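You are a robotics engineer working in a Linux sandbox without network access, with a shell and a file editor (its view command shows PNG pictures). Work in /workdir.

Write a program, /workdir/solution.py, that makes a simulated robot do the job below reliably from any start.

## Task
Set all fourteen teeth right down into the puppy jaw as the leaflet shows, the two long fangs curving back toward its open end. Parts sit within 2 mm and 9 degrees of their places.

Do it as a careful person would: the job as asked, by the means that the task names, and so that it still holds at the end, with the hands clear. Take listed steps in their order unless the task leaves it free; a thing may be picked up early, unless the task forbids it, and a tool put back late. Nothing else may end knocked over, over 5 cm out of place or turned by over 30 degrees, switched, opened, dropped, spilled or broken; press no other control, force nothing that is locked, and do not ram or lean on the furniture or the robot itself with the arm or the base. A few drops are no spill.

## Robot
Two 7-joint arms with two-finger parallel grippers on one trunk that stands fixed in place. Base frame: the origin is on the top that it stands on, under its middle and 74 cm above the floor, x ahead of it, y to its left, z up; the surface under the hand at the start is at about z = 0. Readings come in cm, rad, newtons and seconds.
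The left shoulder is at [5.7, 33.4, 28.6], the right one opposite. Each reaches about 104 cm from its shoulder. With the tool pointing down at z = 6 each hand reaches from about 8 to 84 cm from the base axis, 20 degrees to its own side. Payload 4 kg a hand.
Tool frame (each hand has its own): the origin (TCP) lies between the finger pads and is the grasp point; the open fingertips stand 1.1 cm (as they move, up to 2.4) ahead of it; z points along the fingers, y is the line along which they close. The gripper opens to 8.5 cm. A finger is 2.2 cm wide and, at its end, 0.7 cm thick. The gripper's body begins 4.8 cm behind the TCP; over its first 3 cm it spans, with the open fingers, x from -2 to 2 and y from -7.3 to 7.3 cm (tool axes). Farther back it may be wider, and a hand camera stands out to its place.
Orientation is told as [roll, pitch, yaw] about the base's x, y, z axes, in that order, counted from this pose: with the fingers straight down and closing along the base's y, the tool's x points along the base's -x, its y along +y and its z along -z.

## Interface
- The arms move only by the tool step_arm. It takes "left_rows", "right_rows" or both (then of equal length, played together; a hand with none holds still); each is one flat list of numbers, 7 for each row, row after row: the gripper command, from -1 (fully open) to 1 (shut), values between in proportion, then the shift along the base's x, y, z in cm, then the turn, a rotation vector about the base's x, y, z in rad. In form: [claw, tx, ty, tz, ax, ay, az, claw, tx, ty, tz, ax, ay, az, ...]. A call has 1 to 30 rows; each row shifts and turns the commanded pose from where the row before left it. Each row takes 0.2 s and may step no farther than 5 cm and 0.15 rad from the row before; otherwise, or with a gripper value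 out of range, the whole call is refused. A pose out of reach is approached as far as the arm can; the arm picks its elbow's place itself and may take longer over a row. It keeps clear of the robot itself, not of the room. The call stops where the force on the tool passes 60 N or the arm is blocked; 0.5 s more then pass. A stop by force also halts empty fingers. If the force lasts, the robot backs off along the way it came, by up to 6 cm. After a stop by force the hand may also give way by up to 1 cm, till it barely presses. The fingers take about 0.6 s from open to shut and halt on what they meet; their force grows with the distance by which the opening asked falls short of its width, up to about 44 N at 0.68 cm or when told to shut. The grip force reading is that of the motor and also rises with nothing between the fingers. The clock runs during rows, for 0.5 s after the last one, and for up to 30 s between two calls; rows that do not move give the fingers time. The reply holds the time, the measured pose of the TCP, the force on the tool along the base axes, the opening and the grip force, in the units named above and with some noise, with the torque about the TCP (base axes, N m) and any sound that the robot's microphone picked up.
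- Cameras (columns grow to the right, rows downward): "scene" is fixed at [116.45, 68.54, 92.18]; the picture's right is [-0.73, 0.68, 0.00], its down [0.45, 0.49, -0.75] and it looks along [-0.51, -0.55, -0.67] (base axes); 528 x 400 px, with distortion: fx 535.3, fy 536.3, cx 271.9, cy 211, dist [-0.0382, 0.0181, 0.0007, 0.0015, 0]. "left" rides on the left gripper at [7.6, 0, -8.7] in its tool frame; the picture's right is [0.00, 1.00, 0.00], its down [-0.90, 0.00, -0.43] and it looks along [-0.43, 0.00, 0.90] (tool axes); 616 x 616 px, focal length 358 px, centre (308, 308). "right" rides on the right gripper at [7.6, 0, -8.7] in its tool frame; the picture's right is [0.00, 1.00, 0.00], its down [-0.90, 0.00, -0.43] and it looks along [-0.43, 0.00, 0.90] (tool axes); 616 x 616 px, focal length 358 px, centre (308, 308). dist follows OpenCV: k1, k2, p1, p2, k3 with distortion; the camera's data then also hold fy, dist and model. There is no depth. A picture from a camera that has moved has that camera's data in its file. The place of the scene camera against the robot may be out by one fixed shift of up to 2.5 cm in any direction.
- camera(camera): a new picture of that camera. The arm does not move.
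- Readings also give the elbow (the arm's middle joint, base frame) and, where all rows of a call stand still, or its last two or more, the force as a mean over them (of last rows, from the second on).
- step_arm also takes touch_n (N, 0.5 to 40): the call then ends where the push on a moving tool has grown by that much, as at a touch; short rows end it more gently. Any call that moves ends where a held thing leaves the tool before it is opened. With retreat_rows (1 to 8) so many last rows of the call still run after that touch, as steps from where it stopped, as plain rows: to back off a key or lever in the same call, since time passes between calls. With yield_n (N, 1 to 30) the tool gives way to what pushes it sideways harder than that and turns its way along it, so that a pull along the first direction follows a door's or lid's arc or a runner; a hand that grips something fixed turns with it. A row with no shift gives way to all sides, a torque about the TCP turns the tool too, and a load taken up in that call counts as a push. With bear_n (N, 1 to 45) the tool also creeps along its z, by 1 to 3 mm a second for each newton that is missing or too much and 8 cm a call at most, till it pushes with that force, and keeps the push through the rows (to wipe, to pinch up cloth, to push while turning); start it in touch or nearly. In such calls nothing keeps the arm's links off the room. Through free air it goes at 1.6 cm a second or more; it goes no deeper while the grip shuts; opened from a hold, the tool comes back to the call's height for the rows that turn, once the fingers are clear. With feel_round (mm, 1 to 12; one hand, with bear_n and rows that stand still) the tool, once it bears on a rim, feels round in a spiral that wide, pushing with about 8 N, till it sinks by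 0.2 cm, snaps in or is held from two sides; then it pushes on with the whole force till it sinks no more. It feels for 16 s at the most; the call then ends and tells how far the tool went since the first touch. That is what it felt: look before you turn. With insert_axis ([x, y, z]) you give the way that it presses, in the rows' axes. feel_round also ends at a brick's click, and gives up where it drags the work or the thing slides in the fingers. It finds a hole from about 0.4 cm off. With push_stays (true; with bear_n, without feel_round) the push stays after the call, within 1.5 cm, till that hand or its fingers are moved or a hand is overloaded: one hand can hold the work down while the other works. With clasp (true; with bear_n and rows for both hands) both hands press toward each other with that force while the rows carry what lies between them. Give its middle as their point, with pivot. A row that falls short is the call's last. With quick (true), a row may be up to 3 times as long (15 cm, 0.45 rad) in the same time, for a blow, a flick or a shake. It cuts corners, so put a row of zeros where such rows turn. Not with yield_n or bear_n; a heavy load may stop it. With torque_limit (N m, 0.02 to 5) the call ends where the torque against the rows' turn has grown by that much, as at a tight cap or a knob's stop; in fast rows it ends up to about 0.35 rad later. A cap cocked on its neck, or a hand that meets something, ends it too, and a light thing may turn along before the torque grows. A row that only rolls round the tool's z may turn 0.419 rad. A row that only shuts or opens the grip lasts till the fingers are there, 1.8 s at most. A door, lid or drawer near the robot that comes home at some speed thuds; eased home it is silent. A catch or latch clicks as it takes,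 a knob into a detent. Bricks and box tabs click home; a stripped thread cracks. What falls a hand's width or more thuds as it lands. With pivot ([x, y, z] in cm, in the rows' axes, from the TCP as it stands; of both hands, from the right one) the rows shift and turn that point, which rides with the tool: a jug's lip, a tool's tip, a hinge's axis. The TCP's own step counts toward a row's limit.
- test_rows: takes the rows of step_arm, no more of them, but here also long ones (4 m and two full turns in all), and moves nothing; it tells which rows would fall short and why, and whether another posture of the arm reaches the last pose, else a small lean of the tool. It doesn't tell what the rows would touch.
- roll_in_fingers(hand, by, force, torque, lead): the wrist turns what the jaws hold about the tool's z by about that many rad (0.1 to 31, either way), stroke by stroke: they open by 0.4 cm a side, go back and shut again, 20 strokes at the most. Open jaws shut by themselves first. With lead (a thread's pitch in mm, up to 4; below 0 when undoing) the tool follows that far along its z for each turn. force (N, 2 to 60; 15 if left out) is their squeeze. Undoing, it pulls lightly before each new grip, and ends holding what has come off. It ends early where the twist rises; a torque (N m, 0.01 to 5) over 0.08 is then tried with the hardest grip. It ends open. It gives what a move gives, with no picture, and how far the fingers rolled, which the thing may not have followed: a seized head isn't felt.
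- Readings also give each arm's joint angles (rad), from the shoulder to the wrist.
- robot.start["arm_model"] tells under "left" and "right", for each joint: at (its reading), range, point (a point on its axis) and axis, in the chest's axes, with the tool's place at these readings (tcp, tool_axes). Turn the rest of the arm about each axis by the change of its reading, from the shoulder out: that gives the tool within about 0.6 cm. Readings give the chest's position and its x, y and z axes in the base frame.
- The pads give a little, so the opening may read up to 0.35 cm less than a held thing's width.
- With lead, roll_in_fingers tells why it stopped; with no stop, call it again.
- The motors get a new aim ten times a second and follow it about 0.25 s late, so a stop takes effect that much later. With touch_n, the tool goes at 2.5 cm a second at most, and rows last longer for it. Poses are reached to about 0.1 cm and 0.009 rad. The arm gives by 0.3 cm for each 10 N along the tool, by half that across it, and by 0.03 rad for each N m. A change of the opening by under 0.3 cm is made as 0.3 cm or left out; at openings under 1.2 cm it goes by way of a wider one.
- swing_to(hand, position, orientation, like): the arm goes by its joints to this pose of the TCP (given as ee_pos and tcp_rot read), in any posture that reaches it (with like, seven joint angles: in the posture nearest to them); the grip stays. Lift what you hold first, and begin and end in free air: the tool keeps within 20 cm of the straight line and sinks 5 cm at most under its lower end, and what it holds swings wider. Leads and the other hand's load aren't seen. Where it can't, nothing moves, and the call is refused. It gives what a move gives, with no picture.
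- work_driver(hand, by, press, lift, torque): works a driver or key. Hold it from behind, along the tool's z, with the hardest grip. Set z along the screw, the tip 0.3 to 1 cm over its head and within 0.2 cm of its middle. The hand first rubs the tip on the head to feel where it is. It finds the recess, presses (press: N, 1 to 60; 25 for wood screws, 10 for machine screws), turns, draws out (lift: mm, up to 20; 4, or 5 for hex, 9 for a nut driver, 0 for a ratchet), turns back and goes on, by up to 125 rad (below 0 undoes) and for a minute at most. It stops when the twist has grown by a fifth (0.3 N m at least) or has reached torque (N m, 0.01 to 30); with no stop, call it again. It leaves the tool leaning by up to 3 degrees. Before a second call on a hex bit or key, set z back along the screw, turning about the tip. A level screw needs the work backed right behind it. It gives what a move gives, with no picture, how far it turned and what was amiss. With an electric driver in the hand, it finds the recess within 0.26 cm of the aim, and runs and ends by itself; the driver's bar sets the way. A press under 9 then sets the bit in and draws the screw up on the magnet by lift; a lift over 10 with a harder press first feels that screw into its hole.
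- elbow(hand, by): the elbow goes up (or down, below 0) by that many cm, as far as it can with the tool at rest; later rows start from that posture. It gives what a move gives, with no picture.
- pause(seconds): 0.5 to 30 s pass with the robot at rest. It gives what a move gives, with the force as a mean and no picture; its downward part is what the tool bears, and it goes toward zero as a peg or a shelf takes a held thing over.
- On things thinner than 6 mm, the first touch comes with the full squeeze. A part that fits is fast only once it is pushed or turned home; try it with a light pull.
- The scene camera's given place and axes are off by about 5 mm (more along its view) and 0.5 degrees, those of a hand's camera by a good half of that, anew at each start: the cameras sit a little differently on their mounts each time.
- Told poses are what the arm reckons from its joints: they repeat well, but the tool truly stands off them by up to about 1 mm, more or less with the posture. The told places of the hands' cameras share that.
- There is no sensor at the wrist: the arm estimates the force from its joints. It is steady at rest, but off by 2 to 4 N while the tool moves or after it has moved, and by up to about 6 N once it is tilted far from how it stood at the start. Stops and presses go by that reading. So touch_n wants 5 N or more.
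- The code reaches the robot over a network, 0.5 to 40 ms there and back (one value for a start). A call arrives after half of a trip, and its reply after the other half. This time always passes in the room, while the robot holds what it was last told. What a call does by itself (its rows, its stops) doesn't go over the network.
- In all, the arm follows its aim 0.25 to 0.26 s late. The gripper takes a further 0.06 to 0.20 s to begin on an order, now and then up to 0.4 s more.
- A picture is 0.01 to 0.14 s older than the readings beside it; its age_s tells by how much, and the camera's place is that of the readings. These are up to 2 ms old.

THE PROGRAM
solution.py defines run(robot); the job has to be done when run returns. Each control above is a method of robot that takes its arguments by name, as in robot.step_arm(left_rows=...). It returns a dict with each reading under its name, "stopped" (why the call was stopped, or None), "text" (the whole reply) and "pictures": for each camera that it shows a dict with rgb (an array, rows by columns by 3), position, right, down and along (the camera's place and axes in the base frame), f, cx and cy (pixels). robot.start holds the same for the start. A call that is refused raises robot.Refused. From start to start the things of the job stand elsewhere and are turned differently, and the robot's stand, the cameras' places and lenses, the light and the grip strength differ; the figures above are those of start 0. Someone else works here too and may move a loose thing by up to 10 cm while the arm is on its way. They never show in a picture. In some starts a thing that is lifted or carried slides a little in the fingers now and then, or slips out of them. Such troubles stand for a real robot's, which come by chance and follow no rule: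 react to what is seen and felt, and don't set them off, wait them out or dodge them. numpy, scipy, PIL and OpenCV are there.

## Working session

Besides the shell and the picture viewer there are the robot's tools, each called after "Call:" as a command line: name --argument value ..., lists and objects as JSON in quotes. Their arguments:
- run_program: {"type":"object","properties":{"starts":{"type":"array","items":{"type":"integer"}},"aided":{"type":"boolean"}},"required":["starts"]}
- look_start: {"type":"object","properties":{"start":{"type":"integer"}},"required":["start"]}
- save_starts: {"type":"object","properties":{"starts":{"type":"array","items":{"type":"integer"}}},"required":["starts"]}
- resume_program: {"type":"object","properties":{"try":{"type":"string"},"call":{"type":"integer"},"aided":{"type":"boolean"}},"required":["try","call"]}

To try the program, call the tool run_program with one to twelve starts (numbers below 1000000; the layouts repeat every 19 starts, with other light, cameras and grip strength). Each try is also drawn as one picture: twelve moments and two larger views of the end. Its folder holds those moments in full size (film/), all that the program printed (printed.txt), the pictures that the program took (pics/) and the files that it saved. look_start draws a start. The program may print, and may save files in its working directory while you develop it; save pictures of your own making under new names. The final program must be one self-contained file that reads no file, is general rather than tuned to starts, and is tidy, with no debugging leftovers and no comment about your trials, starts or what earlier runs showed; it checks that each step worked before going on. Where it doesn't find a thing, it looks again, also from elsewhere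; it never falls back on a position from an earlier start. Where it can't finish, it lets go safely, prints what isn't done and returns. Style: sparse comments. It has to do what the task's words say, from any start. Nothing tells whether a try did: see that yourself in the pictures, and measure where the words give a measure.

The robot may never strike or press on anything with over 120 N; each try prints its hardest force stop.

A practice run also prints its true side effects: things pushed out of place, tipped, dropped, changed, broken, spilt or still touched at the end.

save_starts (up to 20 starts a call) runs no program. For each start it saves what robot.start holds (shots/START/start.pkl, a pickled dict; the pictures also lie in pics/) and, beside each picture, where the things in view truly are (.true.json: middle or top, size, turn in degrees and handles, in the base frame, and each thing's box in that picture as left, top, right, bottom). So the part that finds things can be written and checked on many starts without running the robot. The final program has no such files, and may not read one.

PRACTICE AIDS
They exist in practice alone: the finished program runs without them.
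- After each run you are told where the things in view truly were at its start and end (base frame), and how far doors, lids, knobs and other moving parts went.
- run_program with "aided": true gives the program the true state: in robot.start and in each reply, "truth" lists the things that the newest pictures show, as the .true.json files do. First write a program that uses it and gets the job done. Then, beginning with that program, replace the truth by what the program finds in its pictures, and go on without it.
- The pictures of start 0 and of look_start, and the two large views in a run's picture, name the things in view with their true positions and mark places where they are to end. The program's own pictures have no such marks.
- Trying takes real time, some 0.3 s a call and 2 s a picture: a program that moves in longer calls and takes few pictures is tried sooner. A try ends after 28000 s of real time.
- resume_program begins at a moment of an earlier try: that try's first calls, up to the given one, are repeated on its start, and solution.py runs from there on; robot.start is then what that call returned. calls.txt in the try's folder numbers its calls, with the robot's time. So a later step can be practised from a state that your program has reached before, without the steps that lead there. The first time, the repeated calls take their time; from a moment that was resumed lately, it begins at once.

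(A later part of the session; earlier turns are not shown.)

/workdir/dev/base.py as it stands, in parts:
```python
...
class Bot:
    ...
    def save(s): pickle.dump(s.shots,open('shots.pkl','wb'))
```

Call:
run_program --starts '[20000,20001,20002,20003,20004,20005,20006,20007,20008,20009,20010,20011]'

```text
start 20000: the program ran to its end; ended at 1121 s after 668 calls; force stops 0; side effects: none; picture: runs/033_start20000/film.png
truly, at the start (base frame, cm): puppy jaw middle [50.6, 7.6, 2.2], turned 90.0 degrees; incisor tooth middle [45.9, -23.8, 2.6], turned 91.0 degrees; incisor tooth middle [38.2, -11.9, 2.6], turned 91.0 degrees; incisor tooth middle [53.3, -17.6, 2.6], turned 91.0 degrees; canine tooth middle [38.2, -17.9, 4.1], turned 91.0 degrees; small cheek tooth middle [53.4, -23.6, 2.6], turned 91.0 degrees; medium cheek tooth middle [45.7, -11.8, 2.8], turned 91.0 degrees; large cheek tooth middle [45.8, -17.8, 2.9], turned 91.0 degrees; incisor tooth middle [55.6, 27.4, 2.6], turned 86.0 degrees; incisor tooth middle [48.6, 33.9, 2.6], turned 86.0 degrees; incisor tooth middle [41.5, 40.5, 2.6], turned 86.0 degrees; canine tooth middle [56.3, 39.4, 4.1], turned 86.0 degrees; small cheek tooth middle [40.7, 28.5, 2.6], turned 86.0 degrees; medium cheek tooth middle [56.0, 33.4, 2.8], turned 86.0 degrees; large cheek tooth middle [49.0, 39.9, 2.9], turned 86.0 degrees; puppy jaw parts tray middle [45.8, -17.8, 0.8], turned 91.0 degrees
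truly, at the end (base frame, cm): puppy jaw middle [50.6, 7.6, 2.2], turned 90.0 degrees; incisor tooth middle [59.7, 11.5, 4.7], turned 90.0 degrees; incisor tooth middle [59.7, 3.7, 4.7], turned 90.0 degrees; incisor tooth middle [60.2, 9.9, 4.7], turned 90.0 degrees; canine tooth middle [57.0, 2.0, 5.8], turned 90.0 degrees; small cheek tooth middle [52.6, 2.1, 4.7], turned 90.0 degrees; medium cheek tooth middle [48.6, 1.5, 4.9], turned 90.0 degrees; large cheek tooth middle [43.7, 0.8, 5.0], turned 90.0 degrees; incisor tooth middle [60.2, 5.3, 4.7], turned 90.0 degrees; incisor tooth middle [60.5, 6.8, 4.7], turned 90.0 degrees; incisor tooth middle [60.5, 8.4, 4.7], turned 90.0 degrees; canine tooth middle [57.0, 13.2, 5.8], turned 90.0 degrees; small cheek tooth middle [52.5, 13.1, 4.7], turned 90.0 degrees; medium cheek tooth middle [48.6, 13.7, 4.9], turned 90.0 degrees; large cheek tooth middle [43.7, 14.4, 5.0], turned 90.0 degrees; teal t-shirt middle [46.6, -54.6, 4.6], its own corners (two of the hem, then the upper outer ends) [[50.9, -44.8, 0.2], [49.0, -48.0, 0.1], [42.6, -45.0, 3.0], [44.1, -45.0, 0.4]], the middle of its top edge [44.5, -60.5, 7.9], 13% lying open

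start 20001: the program ran to its end; ended at 590 s after 384 calls; force stops 0; side effects: none; picture: runs/033_start20001/film.png
truly, at the start (base frame, cm): puppy jaw middle [50.7, 5.2, 2.2], turned 104.0 degrees; incisor tooth middle [47.7, -26.8, 2.6], turned 95.0 degrees; incisor tooth middle [39.2, -15.4, 2.6], turned 95.0 degrees; incisor tooth middle [54.7, -20.2, 2.6], turned 95.0 degrees; canine tooth middle [39.5, -21.4, 4.1], turned 95.0 degrees; small cheek tooth middle [55.2, -26.1, 2.6], turned 95.0 degrees; medium cheek tooth middle [46.7, -14.8, 2.8], turned 95.0 degrees; large cheek tooth middle [47.2, -20.8, 2.9], turned 95.0 degrees; incisor tooth middle [56.5, 28.0, 2.6], turned 98.0 degrees; incisor tooth middle [48.2, 32.9, 2.6], turned 98.0 degrees; incisor tooth middle [39.9, 37.7, 2.6], turned 98.0 degrees; canine tooth middle [54.6, 39.9, 4.1], turned 98.0 degrees; small cheek tooth middle [41.6, 25.9, 2.6], turned 98.0 degrees; medium cheek tooth middle [55.6, 34.0, 2.8], turned 98.0 degrees; large cheek tooth middle [47.3, 38.8, 2.9], turned 98.0 degrees; puppy jaw parts tray middle [47.2, -20.8, 0.8], turned 95.0 degrees
truly, at the end (base frame, cm): puppy jaw middle [50.7, 5.2, 2.2], turned 104.0 degrees; incisor tooth middle [60.5, 3.7, 4.7], turned 104.0 degrees; incisor tooth middle [60.2, 8.5, 4.7], turned 104.0 degrees; incisor tooth middle [60.7, 5.4, 4.7], turned 104.0 degrees; canine tooth middle [58.3, 1.4, 5.8], turned 104.0 degrees; small cheek tooth middle [54.0, 0.4, 4.7], turned 104.0 degrees; medium cheek tooth middle [50.3, -1.2, 4.9], turned 104.0 degrees; large cheek tooth middle [45.8, -3.0, 5.0], turned 104.0 degrees; incisor tooth middle [58.6, 11.2, 4.7], turned 104.0 degrees; incisor tooth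 middle [59.5, 9.9, 4.7], turned 104.0 degrees; incisor tooth middle [60.5, 6.9, 4.7], turned 104.0 degrees; canine tooth middle [55.6, 12.2, 5.8], turned 104.0 degrees; small cheek tooth middle [51.3, 11.0, 4.7], turned 104.0 degrees; medium cheek tooth middle [47.3, 10.6, 4.9], turned 104.0 degrees; large cheek tooth middle [42.4, 10.1, 5.0], turned 104.0 degrees; teal t-shirt middle [46.6, -54.6, 4.6], its own corners (two of the hem, then the upper outer ends) [[50.9, -44.8, 0.2], [49.0, -48.0, 0.1], [42.6, -45.0, 3.0], [44.1, -45.0, 0.4]], the middle of its top edge [44.5, -60.5, 7.9], 13% lying open

start 20002: the program ran to its end; ended at 569 s after 376 calls; force stops 0; side effects: none; picture: runs/033_start20002/film.png
truly, at the start (base frame, cm): puppy jaw middle [46.9, 6.5, 2.2], turned 100.0 degrees; incisor tooth middle [49.6, -25.7, 2.6], turned 97.0 degrees; incisor tooth middle [40.8, -14.6, 2.6], turned 97.0 degrees; incisor tooth middle [56.4, -18.8, 2.6], turned 97.0 degrees; canine tooth middle [41.3, -20.6, 4.1], turned 97.0 degrees; small cheek tooth middle [57.1, -24.8, 2.6], turned 97.0 degrees; medium cheek tooth middle [48.3, -13.7, 2.8], turned 97.0 degrees; large cheek tooth middle [48.9, -19.7, 2.9], turned 97.0 degrees; incisor tooth middle [51.1, 25.6, 2.6], turned 81.0 degrees; incisor tooth middle [44.7, 32.7, 2.6], turned 81.0 degrees; incisor tooth middle [38.3, 39.9, 2.6], turned 81.0 degrees; canine tooth middle [52.9, 37.4, 4.1], turned 81.0 degrees; small cheek tooth middle [36.3, 28.0, 2.6], turned 81.0 degrees; medium cheek tooth middle [52.1, 31.5, 2.8], turned 81.0 degrees; large cheek tooth middle [45.7, 38.6, 2.9], turned 81.0 degrees; puppy jaw parts tray middle [44.7, 32.7, 0.8], turned 81.0 degrees
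truly, at the end (base frame, cm): puppy jaw middle [46.9, 6.5, 2.2], turned 100.0 degrees; incisor tooth middle [55.2, 12.0, 4.7], turned 100.0 degrees; incisor tooth middle [56.5, 4.3, 4.7], turned 101.0 degrees; incisor tooth middle [56.8, 5.9, 4.7], turned 100.0 degrees; canine tooth middle [54.3, 2.1, 5.8], turned 100.0 degrees; small cheek tooth middle [49.9, 1.4, 4.7], turned 101.0 degrees; medium cheek tooth middle [46.0, 0.2, 4.9], turned 100.0 degrees; large cheek tooth middle [41.4, -1.4, 5.0], turned 100.0 degrees; incisor tooth middle [56.8, 7.5, 4.7], turned 100.0 degrees; incisor tooth middle [56.5, 9.0, 4.7], turned 101.0 degrees; incisor tooth middle [56.0, 10.5, 4.7], turned 101.0 degrees; canine tooth middle [52.2, 13.2, 5.8], turned 100.0 degrees; small cheek tooth middle [47.8, 12.2, 4.7], turned 101.0 degrees; medium cheek tooth middle [43.8, 12.1, 4.9], turned 100.0 degrees; large cheek tooth middle [38.9, 11.9, 5.0], turned 100.0 degrees; teal t-shirt middle [46.6, -54.6, 4.6], its own corners (two of the hem, then the upper outer ends) [[50.9, -44.8, 0.2], [49.0, -48.0, 0.1], [42.6, -45.0, 3.0], [44.1, -45.0, 0.4]], the middle of its top edge [44.5, -60.5, 7.9], 13% lying open

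start 20003: the program ran to its end; ended at 574 s after 376 calls; force stops 0; side effects: none; picture: runs/033_start20003/film.png
truly, at the start (base frame, cm): puppy jaw middle [47.9, -4.3, 2.2], turned 92.0 degrees; incisor tooth middle [44.6, -34.9, 2.6], turned 84.0 degrees; incisor tooth middle [38.4, -22.2, 2.6], turned 84.0 degrees; incisor tooth middle [52.7, -29.8, 2.6], turned 84.0 degrees; canine tooth middle [37.6, -28.1, 4.1], turned 84.0 degrees; small cheek tooth middle [52.0, -35.7, 2.6], turned 84.0 degrees; medium cheek tooth middle [45.9, -23.0, 2.8], turned 84.0 degrees; large cheek tooth middle [45.2, -29.0, 2.9], turned 84.0 degrees; incisor tooth middle [54.9, 14.2, 2.6], turned 77.0 degrees; incisor tooth middle [48.9, 21.6, 2.6], turned 77.0 degrees; incisor tooth middle [42.9, 29.1, 2.6], turned 77.0 degrees; canine tooth middle [57.4, 25.9, 4.1], turned 77.0 degrees; small cheek tooth middle [40.3, 17.4, 2.6], turned 77.0 degrees; medium cheek tooth middle [56.2, 20.0, 2.8], turned 77.0 degrees; large cheek tooth middle [50.2, 27.5, 2.9], turned 77.0 degrees; puppy jaw parts tray middle [45.2, -29.0, 0.8], turned 84.0 degrees
truly, at the end (base frame, cm): puppy jaw middle [47.9, -4.3, 2.2], turned 92.0 degrees; incisor tooth middle [57.7, -6.3, 4.7], turned 92.0 degrees; incisor tooth middle [57.8, -3.1, 4.7], turned 92.0 degrees; incisor tooth middle [57.9, -4.7, 4.7], turned 92.0 degrees; canine tooth middle [54.6, -9.7, 5.8], turned 92.0 degrees; small cheek tooth middle [50.2, -9.7, 4.7], turned 92.0 degrees; medium cheek tooth middle [46.2, -10.5, 4.9], turned 92.0 degrees; large cheek tooth middle [41.4, -11.4, 5.0], turned 92.0 degrees; incisor tooth middle [56.9, 0.0, 4.7], turned 92.0 degrees; incisor tooth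 middle [57.5, -1.6, 4.7], turned 93.0 degrees; incisor tooth middle [57.2, -7.8, 4.7], turned 93.0 degrees; canine tooth middle [54.1, 1.5, 5.8], turned 93.0 degrees; small cheek tooth middle [49.7, 1.3, 4.7], turned 93.0 degrees; medium cheek tooth middle [45.6, 1.7, 4.9], turned 93.0 degrees; large cheek tooth middle [40.8, 2.2, 5.0], turned 93.0 degrees; teal t-shirt middle [46.6, -64.6, 4.6], its own corners (two of the hem, then the upper outer ends) [[50.9, -54.8, 0.2], [49.0, -58.0, 0.1], [42.6, -55.0, 3.0], [44.1, -55.0, 0.4]], the middle of its top edge [44.5, -70.5, 7.9], 13% lying open

start 20004: the program ran to its end; ended at 538 s after 371 calls; force stops 0; side effects: none; picture: runs/033_start20004/film.png
truly, at the start (base frame, cm): puppy jaw middle [46.0, -3.7, 2.2], turned 100.0 degrees; incisor tooth middle [47.9, -33.7, 2.6], turned 89.0 degrees; incisor tooth middle [40.7, -21.6, 2.6], turned 89.0 degrees; incisor tooth middle [55.6, -27.9, 2.6], turned 89.0 degrees; canine tooth middle [40.4, -27.6, 4.1], turned 89.0 degrees; small cheek tooth middle [55.4, -33.9, 2.6], turned 89.0 degrees; medium cheek tooth middle [48.2, -21.7, 2.8], turned 89.0 degrees; large cheek tooth middle [48.1, -27.7, 2.9], turned 89.0 degrees; incisor tooth middle [55.7, 14.0, 2.6], turned 89.0 degrees; incisor tooth middle [48.3, 20.1, 2.6], turned 89.0 degrees; incisor tooth middle [40.8, 26.2, 2.6], turned 89.0 degrees; canine tooth middle [55.7, 26.0, 4.1], turned 89.0 degrees; small cheek tooth middle [40.7, 14.2, 2.6], turned 89.0 degrees; medium cheek tooth middle [55.8, 20.0, 2.8], turned 89.0 degrees; large cheek tooth middle [48.3, 26.1, 2.9], turned 89.0 degrees; puppy jaw parts tray middle [48.3, 20.1, 0.8], turned 89.0 degrees
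truly, at the end (base frame, cm): puppy jaw middle [46.0, -3.7, 2.2], turned 100.0 degrees; incisor tooth middle [56.0, -2.8, 4.7], turned 100.0 degrees; incisor tooth middle [55.7, -5.9, 4.7], turned 100.0 degrees; incisor tooth middle [56.0, -4.3, 4.7], turned 99.0 degrees; canine tooth middle [53.3, -8.1, 5.8], turned 99.0 degrees; small cheek tooth middle [48.9, -8.7, 4.7], turned 100.0 degrees; medium cheek tooth middle [45.1, -10.0, 4.9], turned 100.0 degrees; large cheek tooth middle [40.3, -11.5, 5.0], turned 99.0 degrees; incisor tooth middle [55.7, -1.3, 4.7], turned 100.0 degrees; incisor tooth middle [55.2, 0.3, 4.7], turned 99.0 degrees; incisor tooth middle [54.4, 1.7, 4.7], turned 100.0 degrees; canine tooth middle [51.4, 3.0, 5.8], turned 99.0 degrees; small cheek tooth middle [47.0, 2.1, 4.7], turned 100.0 degrees; medium cheek tooth middle [43.0, 2.0, 4.9], turned 99.0 degrees; large cheek tooth middle [38.1, 1.9, 5.0], turned 100.0 degrees; teal t-shirt middle [46.6, -64.6, 4.6], its own corners (two of the hem, then the upper outer ends) [[50.9, -54.8, 0.2], [49.0, -58.0, 0.1], [42.6, -55.0, 3.0], [44.1, -55.0, 0.4]], the middle of its top edge [44.5, -70.5, 7.9], 13% lying open

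start 20005: the program ran to its end; ended at 544 s after 371 calls; force stops 0; side effects: none; picture: runs/033_start20005/film.png
truly, at the start (base frame, cm): puppy jaw middle [45.3, -3.9, 2.2], turned 73.0 degrees; incisor tooth middle [48.4, -37.1, 2.6], turned 85.0 degrees; incisor tooth middle [42.0, -24.4, 2.6], turned 85.0 degrees; incisor tooth middle [56.4, -31.8, 2.6], turned 85.0 degrees; canine tooth middle [41.3, -30.4, 4.1], turned 85.0 degrees; small cheek tooth middle [55.8, -37.7, 2.6], turned 85.0 degrees; medium cheek tooth middle [49.4, -25.1, 2.8], turned 85.0 degrees; large cheek tooth middle [48.9, -31.1, 2.9], turned 85.0 degrees; incisor tooth middle [57.8, 18.4, 2.6], turned 95.0 degrees; incisor tooth middle [49.9, 23.8, 2.6], turned 95.0 degrees; incisor tooth middle [41.9, 29.2, 2.6], turned 95.0 degrees; canine tooth middle [56.7, 30.4, 4.1], turned 95.0 degrees; small cheek tooth middle [42.9, 17.2, 2.6], turned 95.0 degrees; medium cheek tooth middle [57.3, 24.4, 2.8], turned 95.0 degrees; large cheek tooth middle [49.4, 29.8, 2.9], turned 95.0 degrees; puppy jaw parts tray middle [48.9, -31.1, 0.8], turned 85.0 degrees
truly, at the end (base frame, cm): puppy jaw middle [45.3, -4.0, 2.2], turned 73.0 degrees; incisor tooth middle [54.6, -7.6, 4.7], turned 73.0 degrees; incisor tooth middle [52.9, -10.4, 4.7], turned 73.0 degrees; incisor tooth middle [53.9, -9.0, 4.7], turned 73.0 degrees; canine tooth middle [49.8, -11.2, 5.8], turned 73.0 degrees; small cheek tooth middle [45.6, -9.8, 4.7], turned 73.0 degrees; medium cheek tooth middle [41.6, -9.2, 4.9], turned 72.0 degrees; large cheek tooth middle [36.7, -8.4, 5.0], turned 73.0 degrees; incisor tooth middle [55.0, -6.1, 4.7], turned 73.0 degrees; incisor tooth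 middle [55.2, -4.6, 4.7], turned 73.0 degrees; incisor tooth middle [55.2, -3.0, 4.7], turned 73.0 degrees; canine tooth middle [53.1, -0.5, 5.8], turned 73.0 degrees; small cheek tooth middle [48.8, 0.7, 4.7], turned 73.0 degrees; medium cheek tooth middle [45.2, 2.4, 4.9], turned 73.0 degrees; large cheek tooth middle [40.8, 4.6, 5.0], turned 73.0 degrees; teal t-shirt middle [46.6, -64.6, 4.6], its own corners (two of the hem, then the upper outer ends) [[50.9, -54.8, 0.2], [49.0, -58.0, 0.1], [42.6, -55.0, 3.0], [44.1, -55.0, 0.4]], the middle of its top edge [44.5, -70.5, 7.9], 13% lying open

start 20006: the program ran to its end; ended at 524 s after 369 calls; force stops 0; side effects: none; picture: runs/033_start20006/film.png
truly, at the start (base frame, cm): puppy jaw middle [45.3, 6.7, 2.2], turned 81.0 degrees; incisor tooth middle [44.9, -25.6, 2.6], turned 89.0 degrees; incisor tooth middle [37.6, -13.4, 2.6], turned 89.0 degrees; incisor tooth middle [52.5, -19.7, 2.6], turned 89.0 degrees; canine tooth middle [37.3, -19.4, 4.1], turned 89.0 degrees; small cheek tooth middle [52.4, -25.7, 2.6], turned 89.0 degrees; medium cheek tooth middle [45.1, -13.6, 2.8], turned 89.0 degrees; large cheek tooth middle [45.0, -19.6, 2.9], turned 89.0 degrees; incisor tooth middle [54.5, 30.4, 2.6], turned 93.0 degrees; incisor tooth middle [46.7, 36.0, 2.6], turned 93.0 degrees; incisor tooth middle [38.9, 41.6, 2.6], turned 93.0 degrees; canine tooth middle [53.7, 42.4, 4.1], turned 93.0 degrees; small cheek tooth middle [39.6, 29.6, 2.6], turned 93.0 degrees; medium cheek tooth middle [54.2, 36.4, 2.8], turned 93.0 degrees; large cheek tooth middle [46.4, 42.0, 2.9], turned 93.0 degrees; puppy jaw parts tray middle [45.0, -19.6, 0.8], turned 89.0 degrees
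truly, at the end (base frame, cm): puppy jaw middle [45.3, 6.7, 2.2], turned 81.0 degrees; incisor tooth middle [55.0, 4.4, 4.7], turned 81.0 degrees; incisor tooth middle [53.7, 1.5, 4.7], turned 81.0 degrees; incisor tooth middle [54.5, 2.9, 4.7], turned 80.0 degrees; canine tooth middle [50.8, 0.1, 5.8], turned 81.0 degrees; small cheek tooth middle [46.4, 0.9, 4.7], turned 81.0 degrees; medium cheek tooth middle [42.3, 1.0, 4.9], turned 81.0 degrees; large cheek tooth middle [37.4, 1.0, 5.0], turned 81.0 degrees; incisor tooth middle [55.2, 5.9, 4.7], turned 81.0 degrees; incisor tooth middle [55.2, 7.5, 4.7], turned 81.0 degrees; incisor tooth middle [54.9, 9.1, 4.7], turned 81.0 degrees; canine tooth middle [52.5, 11.2, 5.8], turned 81.0 degrees; small cheek tooth middle [48.1, 11.9, 4.7], turned 81.0 degrees; medium cheek tooth middle [44.3, 13.1, 4.9], turned 82.0 degrees; large cheek tooth middle [39.5, 14.5, 5.0], turned 81.0 degrees; teal t-shirt middle [46.6, -54.6, 4.6], its own corners (two of the hem, then the upper outer ends) [[50.9, -44.8, 0.2], [49.0, -48.0, 0.1], [42.6, -45.0, 3.0], [44.1, -45.0, 0.4]], the middle of its top edge [44.5, -60.5, 7.9], 13% lying open

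start 20007: the program ran to its end; ended at 541 s after 370 calls; force stops 0; side effects: none; picture: runs/033_start20007/film.png
truly, at the start (base frame, cm): puppy jaw middle [48.8, 6.3, 2.2], turned 85.0 degrees; incisor tooth middle [46.1, -24.8, 2.6], turned 92.0 degrees; incisor tooth middle [38.1, -13.1, 2.6], turned 92.0 degrees; incisor tooth middle [53.3, -18.5, 2.6], turned 92.0 degrees; canine tooth middle [38.2, -19.1, 4.1], turned 92.0 degrees; small cheek tooth middle [53.6, -24.5, 2.6], turned 92.0 degrees; medium cheek tooth middle [45.6, -12.8, 2.8], turned 92.0 degrees; large cheek tooth middle [45.8, -18.8, 2.9], turned 92.0 degrees; incisor tooth middle [56.7, 25.3, 2.6], turned 93.0 degrees; incisor tooth middle [48.8, 30.8, 2.6], turned 93.0 degrees; incisor tooth middle [41.0, 36.4, 2.6], turned 93.0 degrees; canine tooth middle [55.8, 37.3, 4.1], turned 93.0 degrees; small cheek tooth middle [41.7, 24.4, 2.6], turned 93.0 degrees; medium cheek tooth middle [56.3, 31.3, 2.8], turned 93.0 degrees; large cheek tooth middle [48.4, 36.8, 2.9], turned 93.0 degrees; puppy jaw parts tray middle [48.8, 30.8, 0.8], turned 93.0 degrees
truly, at the end (base frame, cm): puppy jaw middle [48.8, 6.3, 2.2], turned 85.0 degrees; incisor tooth middle [58.2, 9.4, 4.7], turned 85.0 degrees; incisor tooth middle [57.6, 1.6, 4.7], turned 85.0 degrees; incisor tooth middle [58.2, 3.1, 4.7], turned 85.0 degrees; canine tooth middle [54.8, 0.1, 5.8], turned 85.0 degrees; small cheek tooth middle [50.4, 0.6, 4.7], turned 85.0 degrees; medium cheek tooth middle [46.3, 0.4, 4.9], turned 85.0 degrees; large cheek tooth middle [41.4, 0.1, 5.0], turned 85.0 degrees; incisor tooth middle [58.6, 4.6, 4.7], turned 85.0 degrees; incisor tooth middle [58.8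, 6.1, 4.7], turned 85.0 degrees; incisor tooth middle [58.7, 7.7, 4.7], turned 85.0 degrees; canine tooth middle [55.7, 11.3, 5.8], turned 85.0 degrees; small cheek tooth middle [51.3, 11.6, 4.7], turned 85.0 degrees; medium cheek tooth middle [47.4, 12.5, 4.9], turned 85.0 degrees; large cheek tooth middle [42.6, 13.6, 5.0], turned 85.0 degrees; teal t-shirt middle [46.6, -54.6, 4.6], its own corners (two of the hem, then the upper outer ends) [[50.9, -44.8, 0.2], [49.0, -48.0, 0.1], [42.6, -45.0, 3.0], [44.1, -45.0, 0.4]], the middle of its top edge [44.5, -60.5, 7.9], 13% lying open

start 20008: the program ran to its end; ended at 561 s after 387 calls; force stops 0; side effects: none; picture: runs/033_start20008/film.png
truly, at the start (base frame, cm): puppy jaw middle [52.1, -5.4, 2.2], turned 91.0 degrees; incisor tooth middle [49.7, -36.9, 2.6], turned 91.0 degrees; incisor tooth middle [41.9, -25.1, 2.6], turned 91.0 degrees; incisor tooth middle [57.0, -30.7, 2.6], turned 91.0 degrees; canine tooth middle [41.9, -31.1, 4.1], turned 91.0 degrees; small cheek tooth middle [57.2, -36.7, 2.6], turned 91.0 degrees; medium cheek tooth middle [49.4, -24.9, 2.8], turned 91.0 degrees; large cheek tooth middle [49.5, -30.9, 2.9], turned 91.0 degrees; incisor tooth middle [50.2, 12.6, 2.6], turned 66.0 degrees; incisor tooth middle [45.8, 21.1, 2.6], turned 66.0 degrees; incisor tooth middle [41.3, 29.6, 2.6], turned 66.0 degrees; canine tooth middle [54.9, 23.6, 4.1], turned 66.0 degrees; small cheek tooth middle [36.5, 18.6, 2.6], turned 66.0 degrees; medium cheek tooth middle [52.7, 18.0, 2.8], turned 66.0 degrees; large cheek tooth middle [48.2, 26.6, 2.9], turned 66.0 degrees; puppy jaw parts tray middle [49.5, -30.9, 0.8], turned 91.0 degrees
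truly, at the end (base frame, cm): puppy jaw middle [52.1, -5.4, 2.2], turned 91.0 degrees; incisor tooth middle [62.0, -4.4, 4.7], turned 91.0 degrees; incisor tooth middle [61.3, -9.1, 4.7], turned 91.0 degrees; incisor tooth middle [61.8, -7.5, 4.7], turned 91.0 degrees; canine tooth middle [58.7, -10.8, 5.8], turned 91.0 degrees; small cheek tooth middle [54.2, -10.8, 4.7], turned 91.0 degrees; medium cheek tooth middle [50.3, -11.5, 4.9], turned 91.0 degrees; large cheek tooth middle [45.4, -12.3, 5.0], turned 91.0 degrees; incisor tooth middle [62.0, -5.9, 4.7], turned 91.0 degrees; incisor tooth middle [61.7, -2.8, 4.7], turned 91.0 degrees; incisor tooth middle [61.2, -1.3, 4.7], turned 91.0 degrees; canine tooth middle [58.4, 0.4, 5.8], turned 91.0 degrees; small cheek tooth middle [54.0, 0.2, 4.7], turned 91.0 degrees; medium cheek tooth middle [49.9, 0.7, 4.9], turned 91.0 degrees; large cheek tooth middle [45.1, 1.3, 5.0], turned 91.0 degrees; teal t-shirt middle [46.6, -64.6, 4.6], its own corners (two of the hem, then the upper outer ends) [[50.9, -54.8, 0.2], [49.0, -58.0, 0.1], [42.6, -55.0, 3.0], [44.1, -55.0, 0.4]], the middle of its top edge [44.5, -70.5, 7.9], 13% lying open

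start 20009: the program ran to its end; ended at 561 s after 376 calls; force stops 0; side effects: none; picture: runs/033_start20009/film.png
truly, at the start (base frame, cm): puppy jaw middle [43.2, 3.3, 2.2], turned 90.0 degrees; incisor tooth middle [46.4, -25.6, 2.6], turned 85.0 degrees; incisor tooth middle [39.9, -13.1, 2.6], turned 85.0 degrees; incisor tooth middle [54.3, -20.3, 2.6], turned 85.0 degrees; canine tooth middle [39.2, -19.0, 4.1], turned 85.0 degrees; small cheek tooth middle [53.8, -26.3, 2.6], turned 85.0 degrees; medium cheek tooth middle [47.4, -13.7, 2.8], turned 85.0 degrees; large cheek tooth middle [46.9, -19.7, 2.9], turned 85.0 degrees; incisor tooth middle [53.8, 29.7, 2.6], turned 93.0 degrees; incisor tooth middle [46.0, 35.3, 2.6], turned 93.0 degrees; incisor tooth middle [38.2, 40.9, 2.6], turned 93.0 degrees; canine tooth middle [53.0, 41.6, 4.1], turned 93.0 degrees; small cheek tooth middle [38.8, 28.9, 2.6], turned 93.0 degrees; medium cheek tooth middle [53.5, 35.6, 2.8], turned 93.0 degrees; large cheek tooth middle [45.7, 41.2, 2.9], turned 93.0 degrees; puppy jaw parts tray middle [46.9, -19.7, 0.8], turned 85.0 degrees
truly, at the end (base frame, cm): puppy jaw middle [43.2, 3.3, 2.2], turned 90.0 degrees; incisor tooth middle [53.1, 2.5, 4.7], turned 91.0 degrees; incisor tooth middle [52.4, -0.6, 4.7], turned 90.0 degrees; incisor tooth middle [52.9, 1.0, 4.7], turned 90.0 degrees; canine tooth middle [49.7, -2.2, 5.8], turned 90.0 degrees; small cheek tooth middle [45.2, -2.2, 4.7], turned 90.0 degrees; medium cheek tooth middle [41.3, -2.8, 4.9], turned 90.0 degrees; large cheek tooth middle [36.4, -3.5, 5.0], turned 91.0 degrees; incisor tooth middle [53.1, 4.2, 4.7], turned 90.0 degrees; incisor tooth middle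 [52.9, 5.7, 4.7], turned 91.0 degrees; incisor tooth middle [52.3, 7.2, 4.7], turned 90.0 degrees; canine tooth middle [49.6, 8.9, 5.8], turned 90.0 degrees; small cheek tooth middle [45.2, 8.8, 4.7], turned 90.0 degrees; medium cheek tooth middle [41.2, 9.4, 4.9], turned 90.0 degrees; large cheek tooth middle [36.3, 10.0, 5.0], turned 90.0 degrees; teal t-shirt middle [46.6, -54.6, 4.6], its own corners (two of the hem, then the upper outer ends) [[50.9, -44.8, 0.2], [49.0, -48.0, 0.1], [42.6, -45.0, 3.0], [44.1, -45.0, 0.4]], the middle of its top edge [44.5, -60.5, 7.9], 13% lying open

start 20010: the program ran to its end; ended at 557 s after 373 calls; force stops 0; side effects: none; picture: runs/033_start20010/film.png
truly, at the start (base frame, cm): puppy jaw middle [51.5, -5.1, 2.2], turned 77.0 degrees; incisor tooth middle [44.3, -36.5, 2.6], turned 84.0 degrees; incisor tooth middle [38.1, -23.7, 2.6], turned 84.0 degrees; incisor tooth middle [52.4, -31.3, 2.6], turned 84.0 degrees; canine tooth middle [37.3, -29.7, 4.1], turned 84.0 degrees; small cheek tooth middle [51.7, -37.3, 2.6], turned 84.0 degrees; medium cheek tooth middle [45.6, -24.5, 2.8], turned 84.0 degrees; large cheek tooth middle [44.9, -30.5, 2.9], turned 84.0 degrees; incisor tooth middle [54.9, 14.0, 2.6], turned 86.0 degrees; incisor tooth middle [47.9, 20.6, 2.6], turned 86.0 degrees; incisor tooth middle [40.9, 27.1, 2.6], turned 86.0 degrees; canine tooth middle [55.7, 26.0, 4.1], turned 86.0 degrees; small cheek tooth middle [40.0, 15.2, 2.6], turned 86.0 degrees; medium cheek tooth middle [55.4, 20.0, 2.8], turned 86.0 degrees; large cheek tooth middle [48.4, 26.6, 2.9], turned 86.0 degrees; puppy jaw parts tray middle [44.9, -30.5, 0.8], turned 84.0 degrees
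truly, at the end (base frame, cm): puppy jaw middle [51.5, -5.1, 2.2], turned 77.0 degrees; incisor tooth middle [61.0, -8.1, 4.7], turned 77.0 degrees; incisor tooth middle [59.5, -11.0, 4.7], turned 77.0 degrees; incisor tooth middle [60.4, -9.5, 4.7], turned 77.0 degrees; canine tooth middle [56.6, -12.0, 5.8], turned 76.0 degrees; small cheek tooth middle [52.2, -10.9, 4.7], turned 77.0 degrees; medium cheek tooth middle [48.2, -10.6, 4.9], turned 77.0 degrees; large cheek tooth middle [43.3, -10.2, 5.0], turned 77.0 degrees; incisor tooth middle [61.4, -6.6, 4.7], turned 77.0 degrees; incisor tooth middle [61.5, -5.0, 4.7], turned 77.0 degrees; incisor tooth middle [61.3, -3.4, 4.7], turned 77.0 degrees; canine tooth middle [59.1, -1.1, 5.8], turned 77.0 degrees; small cheek tooth middle [54.7, -0.2, 4.7], turned 77.0 degrees; medium cheek tooth middle [50.9, 1.2, 4.9], turned 77.0 degrees; large cheek tooth middle [46.4, 3.0, 5.0], turned 77.0 degrees; teal t-shirt middle [46.6, -64.6, 4.6], its own corners (two of the hem, then the upper outer ends) [[50.9, -54.8, 0.2], [49.0, -58.0, 0.1], [42.6, -55.0, 3.0], [44.1, -55.0, 0.4]], the middle of its top edge [44.5, -70.5, 7.9], 13% lying open

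start 20011: the program ran to its end; ended at 590 s after 391 calls; force stops 0; side effects: none; picture: runs/033_start20011/film.png
truly, at the start (base frame, cm): puppy jaw middle [47.2, 5.7, 2.2], turned 94.0 degrees; incisor tooth middle [45.4, -26.9, 2.6], turned 87.0 degrees; incisor tooth middle [38.5, -14.5, 2.6], turned 87.0 degrees; incisor tooth middle [53.2, -21.2, 2.6], turned 87.0 degrees; canine tooth middle [38.0, -20.5, 4.1], turned 87.0 degrees; small cheek tooth middle [52.9, -27.2, 2.6], turned 87.0 degrees; medium cheek tooth middle [45.9, -14.9, 2.8], turned 87.0 degrees; large cheek tooth middle [45.7, -20.9, 2.9], turned 87.0 degrees; incisor tooth middle [56.5, 27.5, 2.6], turned 94.0 degrees; incisor tooth middle [48.6, 33.0, 2.6], turned 94.0 degrees; incisor tooth middle [40.7, 38.4, 2.6], turned 94.0 degrees; canine tooth middle [55.5, 39.4, 4.1], turned 94.0 degrees; small cheek tooth middle [41.5, 26.5, 2.6], turned 94.0 degrees; medium cheek tooth middle [56.1, 33.5, 2.8], turned 94.0 degrees; large cheek tooth middle [48.2, 38.9, 2.9], turned 94.0 degrees; puppy jaw parts tray middle [48.6, 33.0, 0.8], turned 94.0 degrees
truly, at the end (base frame, cm): puppy jaw middle [47.2, 5.7, 2.2], turned 94.0 degrees; incisor tooth middle [55.9, 10.3, 4.7], turned 94.0 degrees; incisor tooth middle [56.6, 2.5, 4.7], turned 95.0 degrees; incisor tooth middle [57.0, 4.1, 4.7], turned 94.0 degrees; canine tooth middle [54.1, 0.6, 5.8], turned 94.0 degrees; small cheek tooth middle [49.6, 0.3, 4.7], turned 94.0 degrees; medium cheek tooth middle [45.7, -0.5, 4.9], turned 94.0 degrees; large cheek tooth middle [40.8, -1.6, 5.0], turned 94.0 degrees; incisor tooth middle [57.1, 5.7, 4.7], turned 94.0 degrees; incisor tooth middle [57.0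, 7.2, 4.7], turned 94.0 degrees; incisor tooth middle [56.7, 8.7, 4.7], turned 94.0 degrees; canine tooth middle [53.2, 11.7, 5.8], turned 94.0 degrees; small cheek tooth middle [48.8, 11.3, 4.7], turned 95.0 degrees; medium cheek tooth middle [44.7, 11.6, 4.9], turned 94.0 degrees; large cheek tooth middle [39.8, 11.9, 5.0], turned 94.0 degrees; teal t-shirt middle [46.6, -54.6, 4.6], its own corners (two of the hem, then the upper outer ends) [[50.9, -44.8, 0.2], [49.0, -48.0, 0.1], [42.6, -45.0, 3.0], [44.1, -45.0, 0.4]], the middle of its top edge [44.5, -60.5, 7.9], 13% lying open
```

View /workdir/runs/033_start20000/film.png

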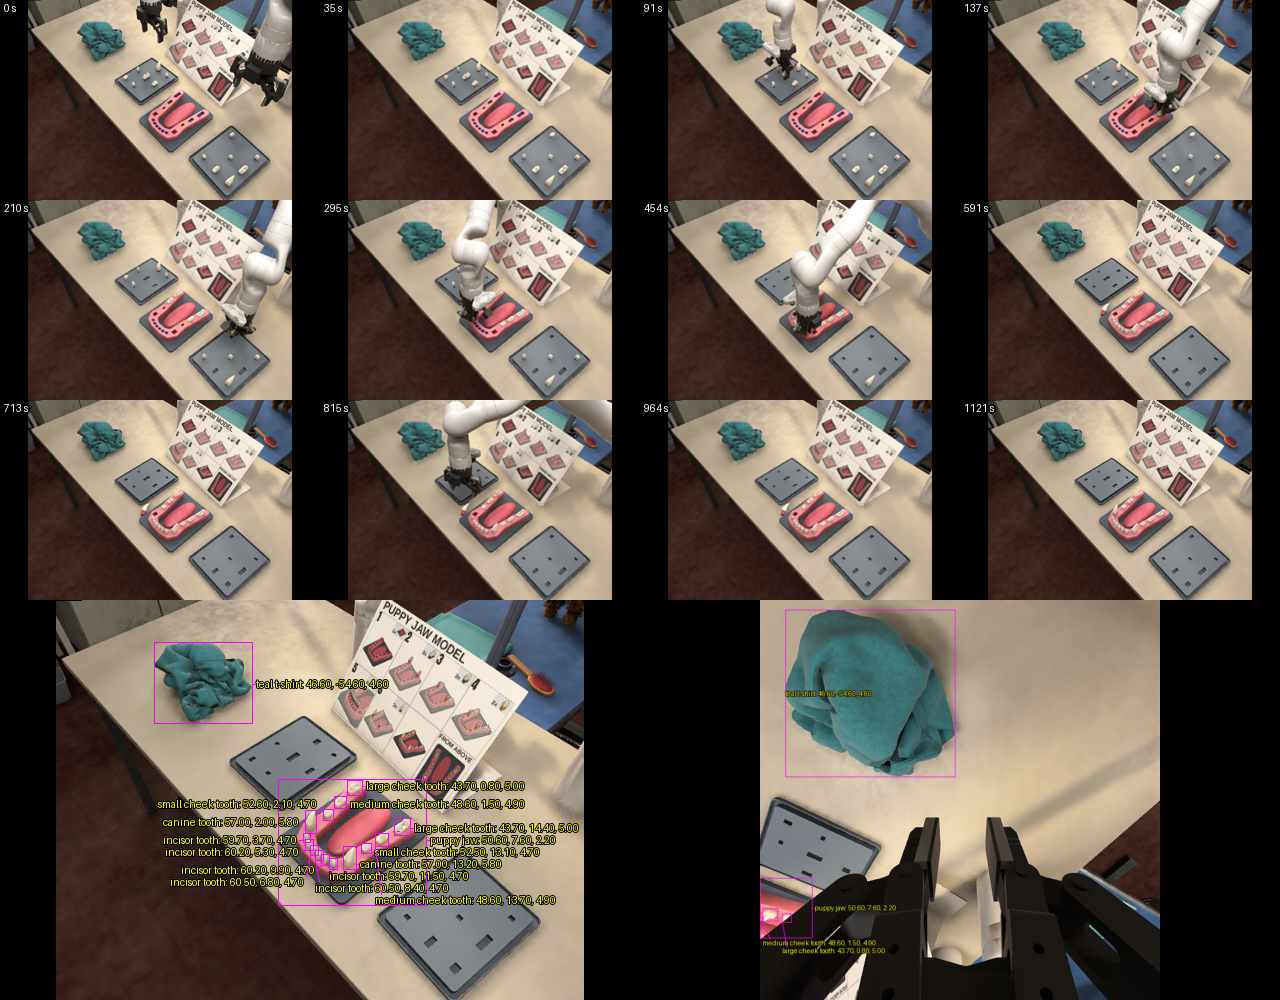

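```bash
cd /workdir && r=runs/033_start20000; grep camera $r/calls.txt | awk '{printf "%s:%d ",$1,$2}'; echo; python3 - <<'E'
from PIL import Image, ImageDraw
import glob,os
fs=sorted(glob.glob('/workdir/runs/033_start20000/pics/*.png'))
print(len(fs))
W=10
for k in range(0,len(fs),70):
    part=fs[k:k+70]
    im=Image.new('RGB',(W*200,((len(part)+W-1)//W)*200))
    for i,f in enumerate(part):
        a=Image.open(f).convert('RGB').resize((200,200),Image.LANCZOS)
        ImageDraw.Draw(a).text((4,4),os.path.basename(f)[:-4],fill=(255,255,0))
        im.paste(a,((i%W)*200,(i//W)*200))
    im.save(f'/workdir/dev/long_20000_{k//70}.png')
E
```

```text
5:12 9:19 12:22 15:25 18:28 22:40 25:43 28:46 31:49 35:62 38:66 42:76 45:79 48:82 56:93 67:107 71:117 79:129 90:143 93:146 101:157 112:171 115:174 123:185 134:199 137:202 145:213 156:227 160:237 168:249 179:265 182:272 190:284 201:298 205:311 213:322 224:337 227:340 235:352 246:366 249:370 257:382 268:397 271:400 279:412 290:426 293:430 301:442 312:457 315:461 323:473 334:487 337:491 347:511 350:517 354:527 357:530 361:539 365:544 368:547 371:550 374:553 377:555 380:563 383:565 386:570 389:574 392:591 395:596 399:606 402:610 406:619 409:623 412:626 415:631 418:635 421:652 424:658 428:668 431:672 435:681 438:684 441:688 444:693 447:697 450:713 453:718 457:728 460:731 464:740 467:743 470:747 473:751 476:755 479:771 482:776 486:786 489:789 493:798 496:801 500:806 503:811 506:815 509:831 512:837 516:847 519:851 523:860 526:864 529:868 532:872 535:876 538:885 541:888 544:891 547:894 550:902 553:908 557:919 561:923 565:932 568:936 571:939 574:944 577:949 581:968 597:996 600:1000 604:1006 607:1018 615:1033 624:1049 627:1053 630:1057 633:1065 641:1077 652:1093 656:1103 659:1106 663:1111 666:1113 
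144
```

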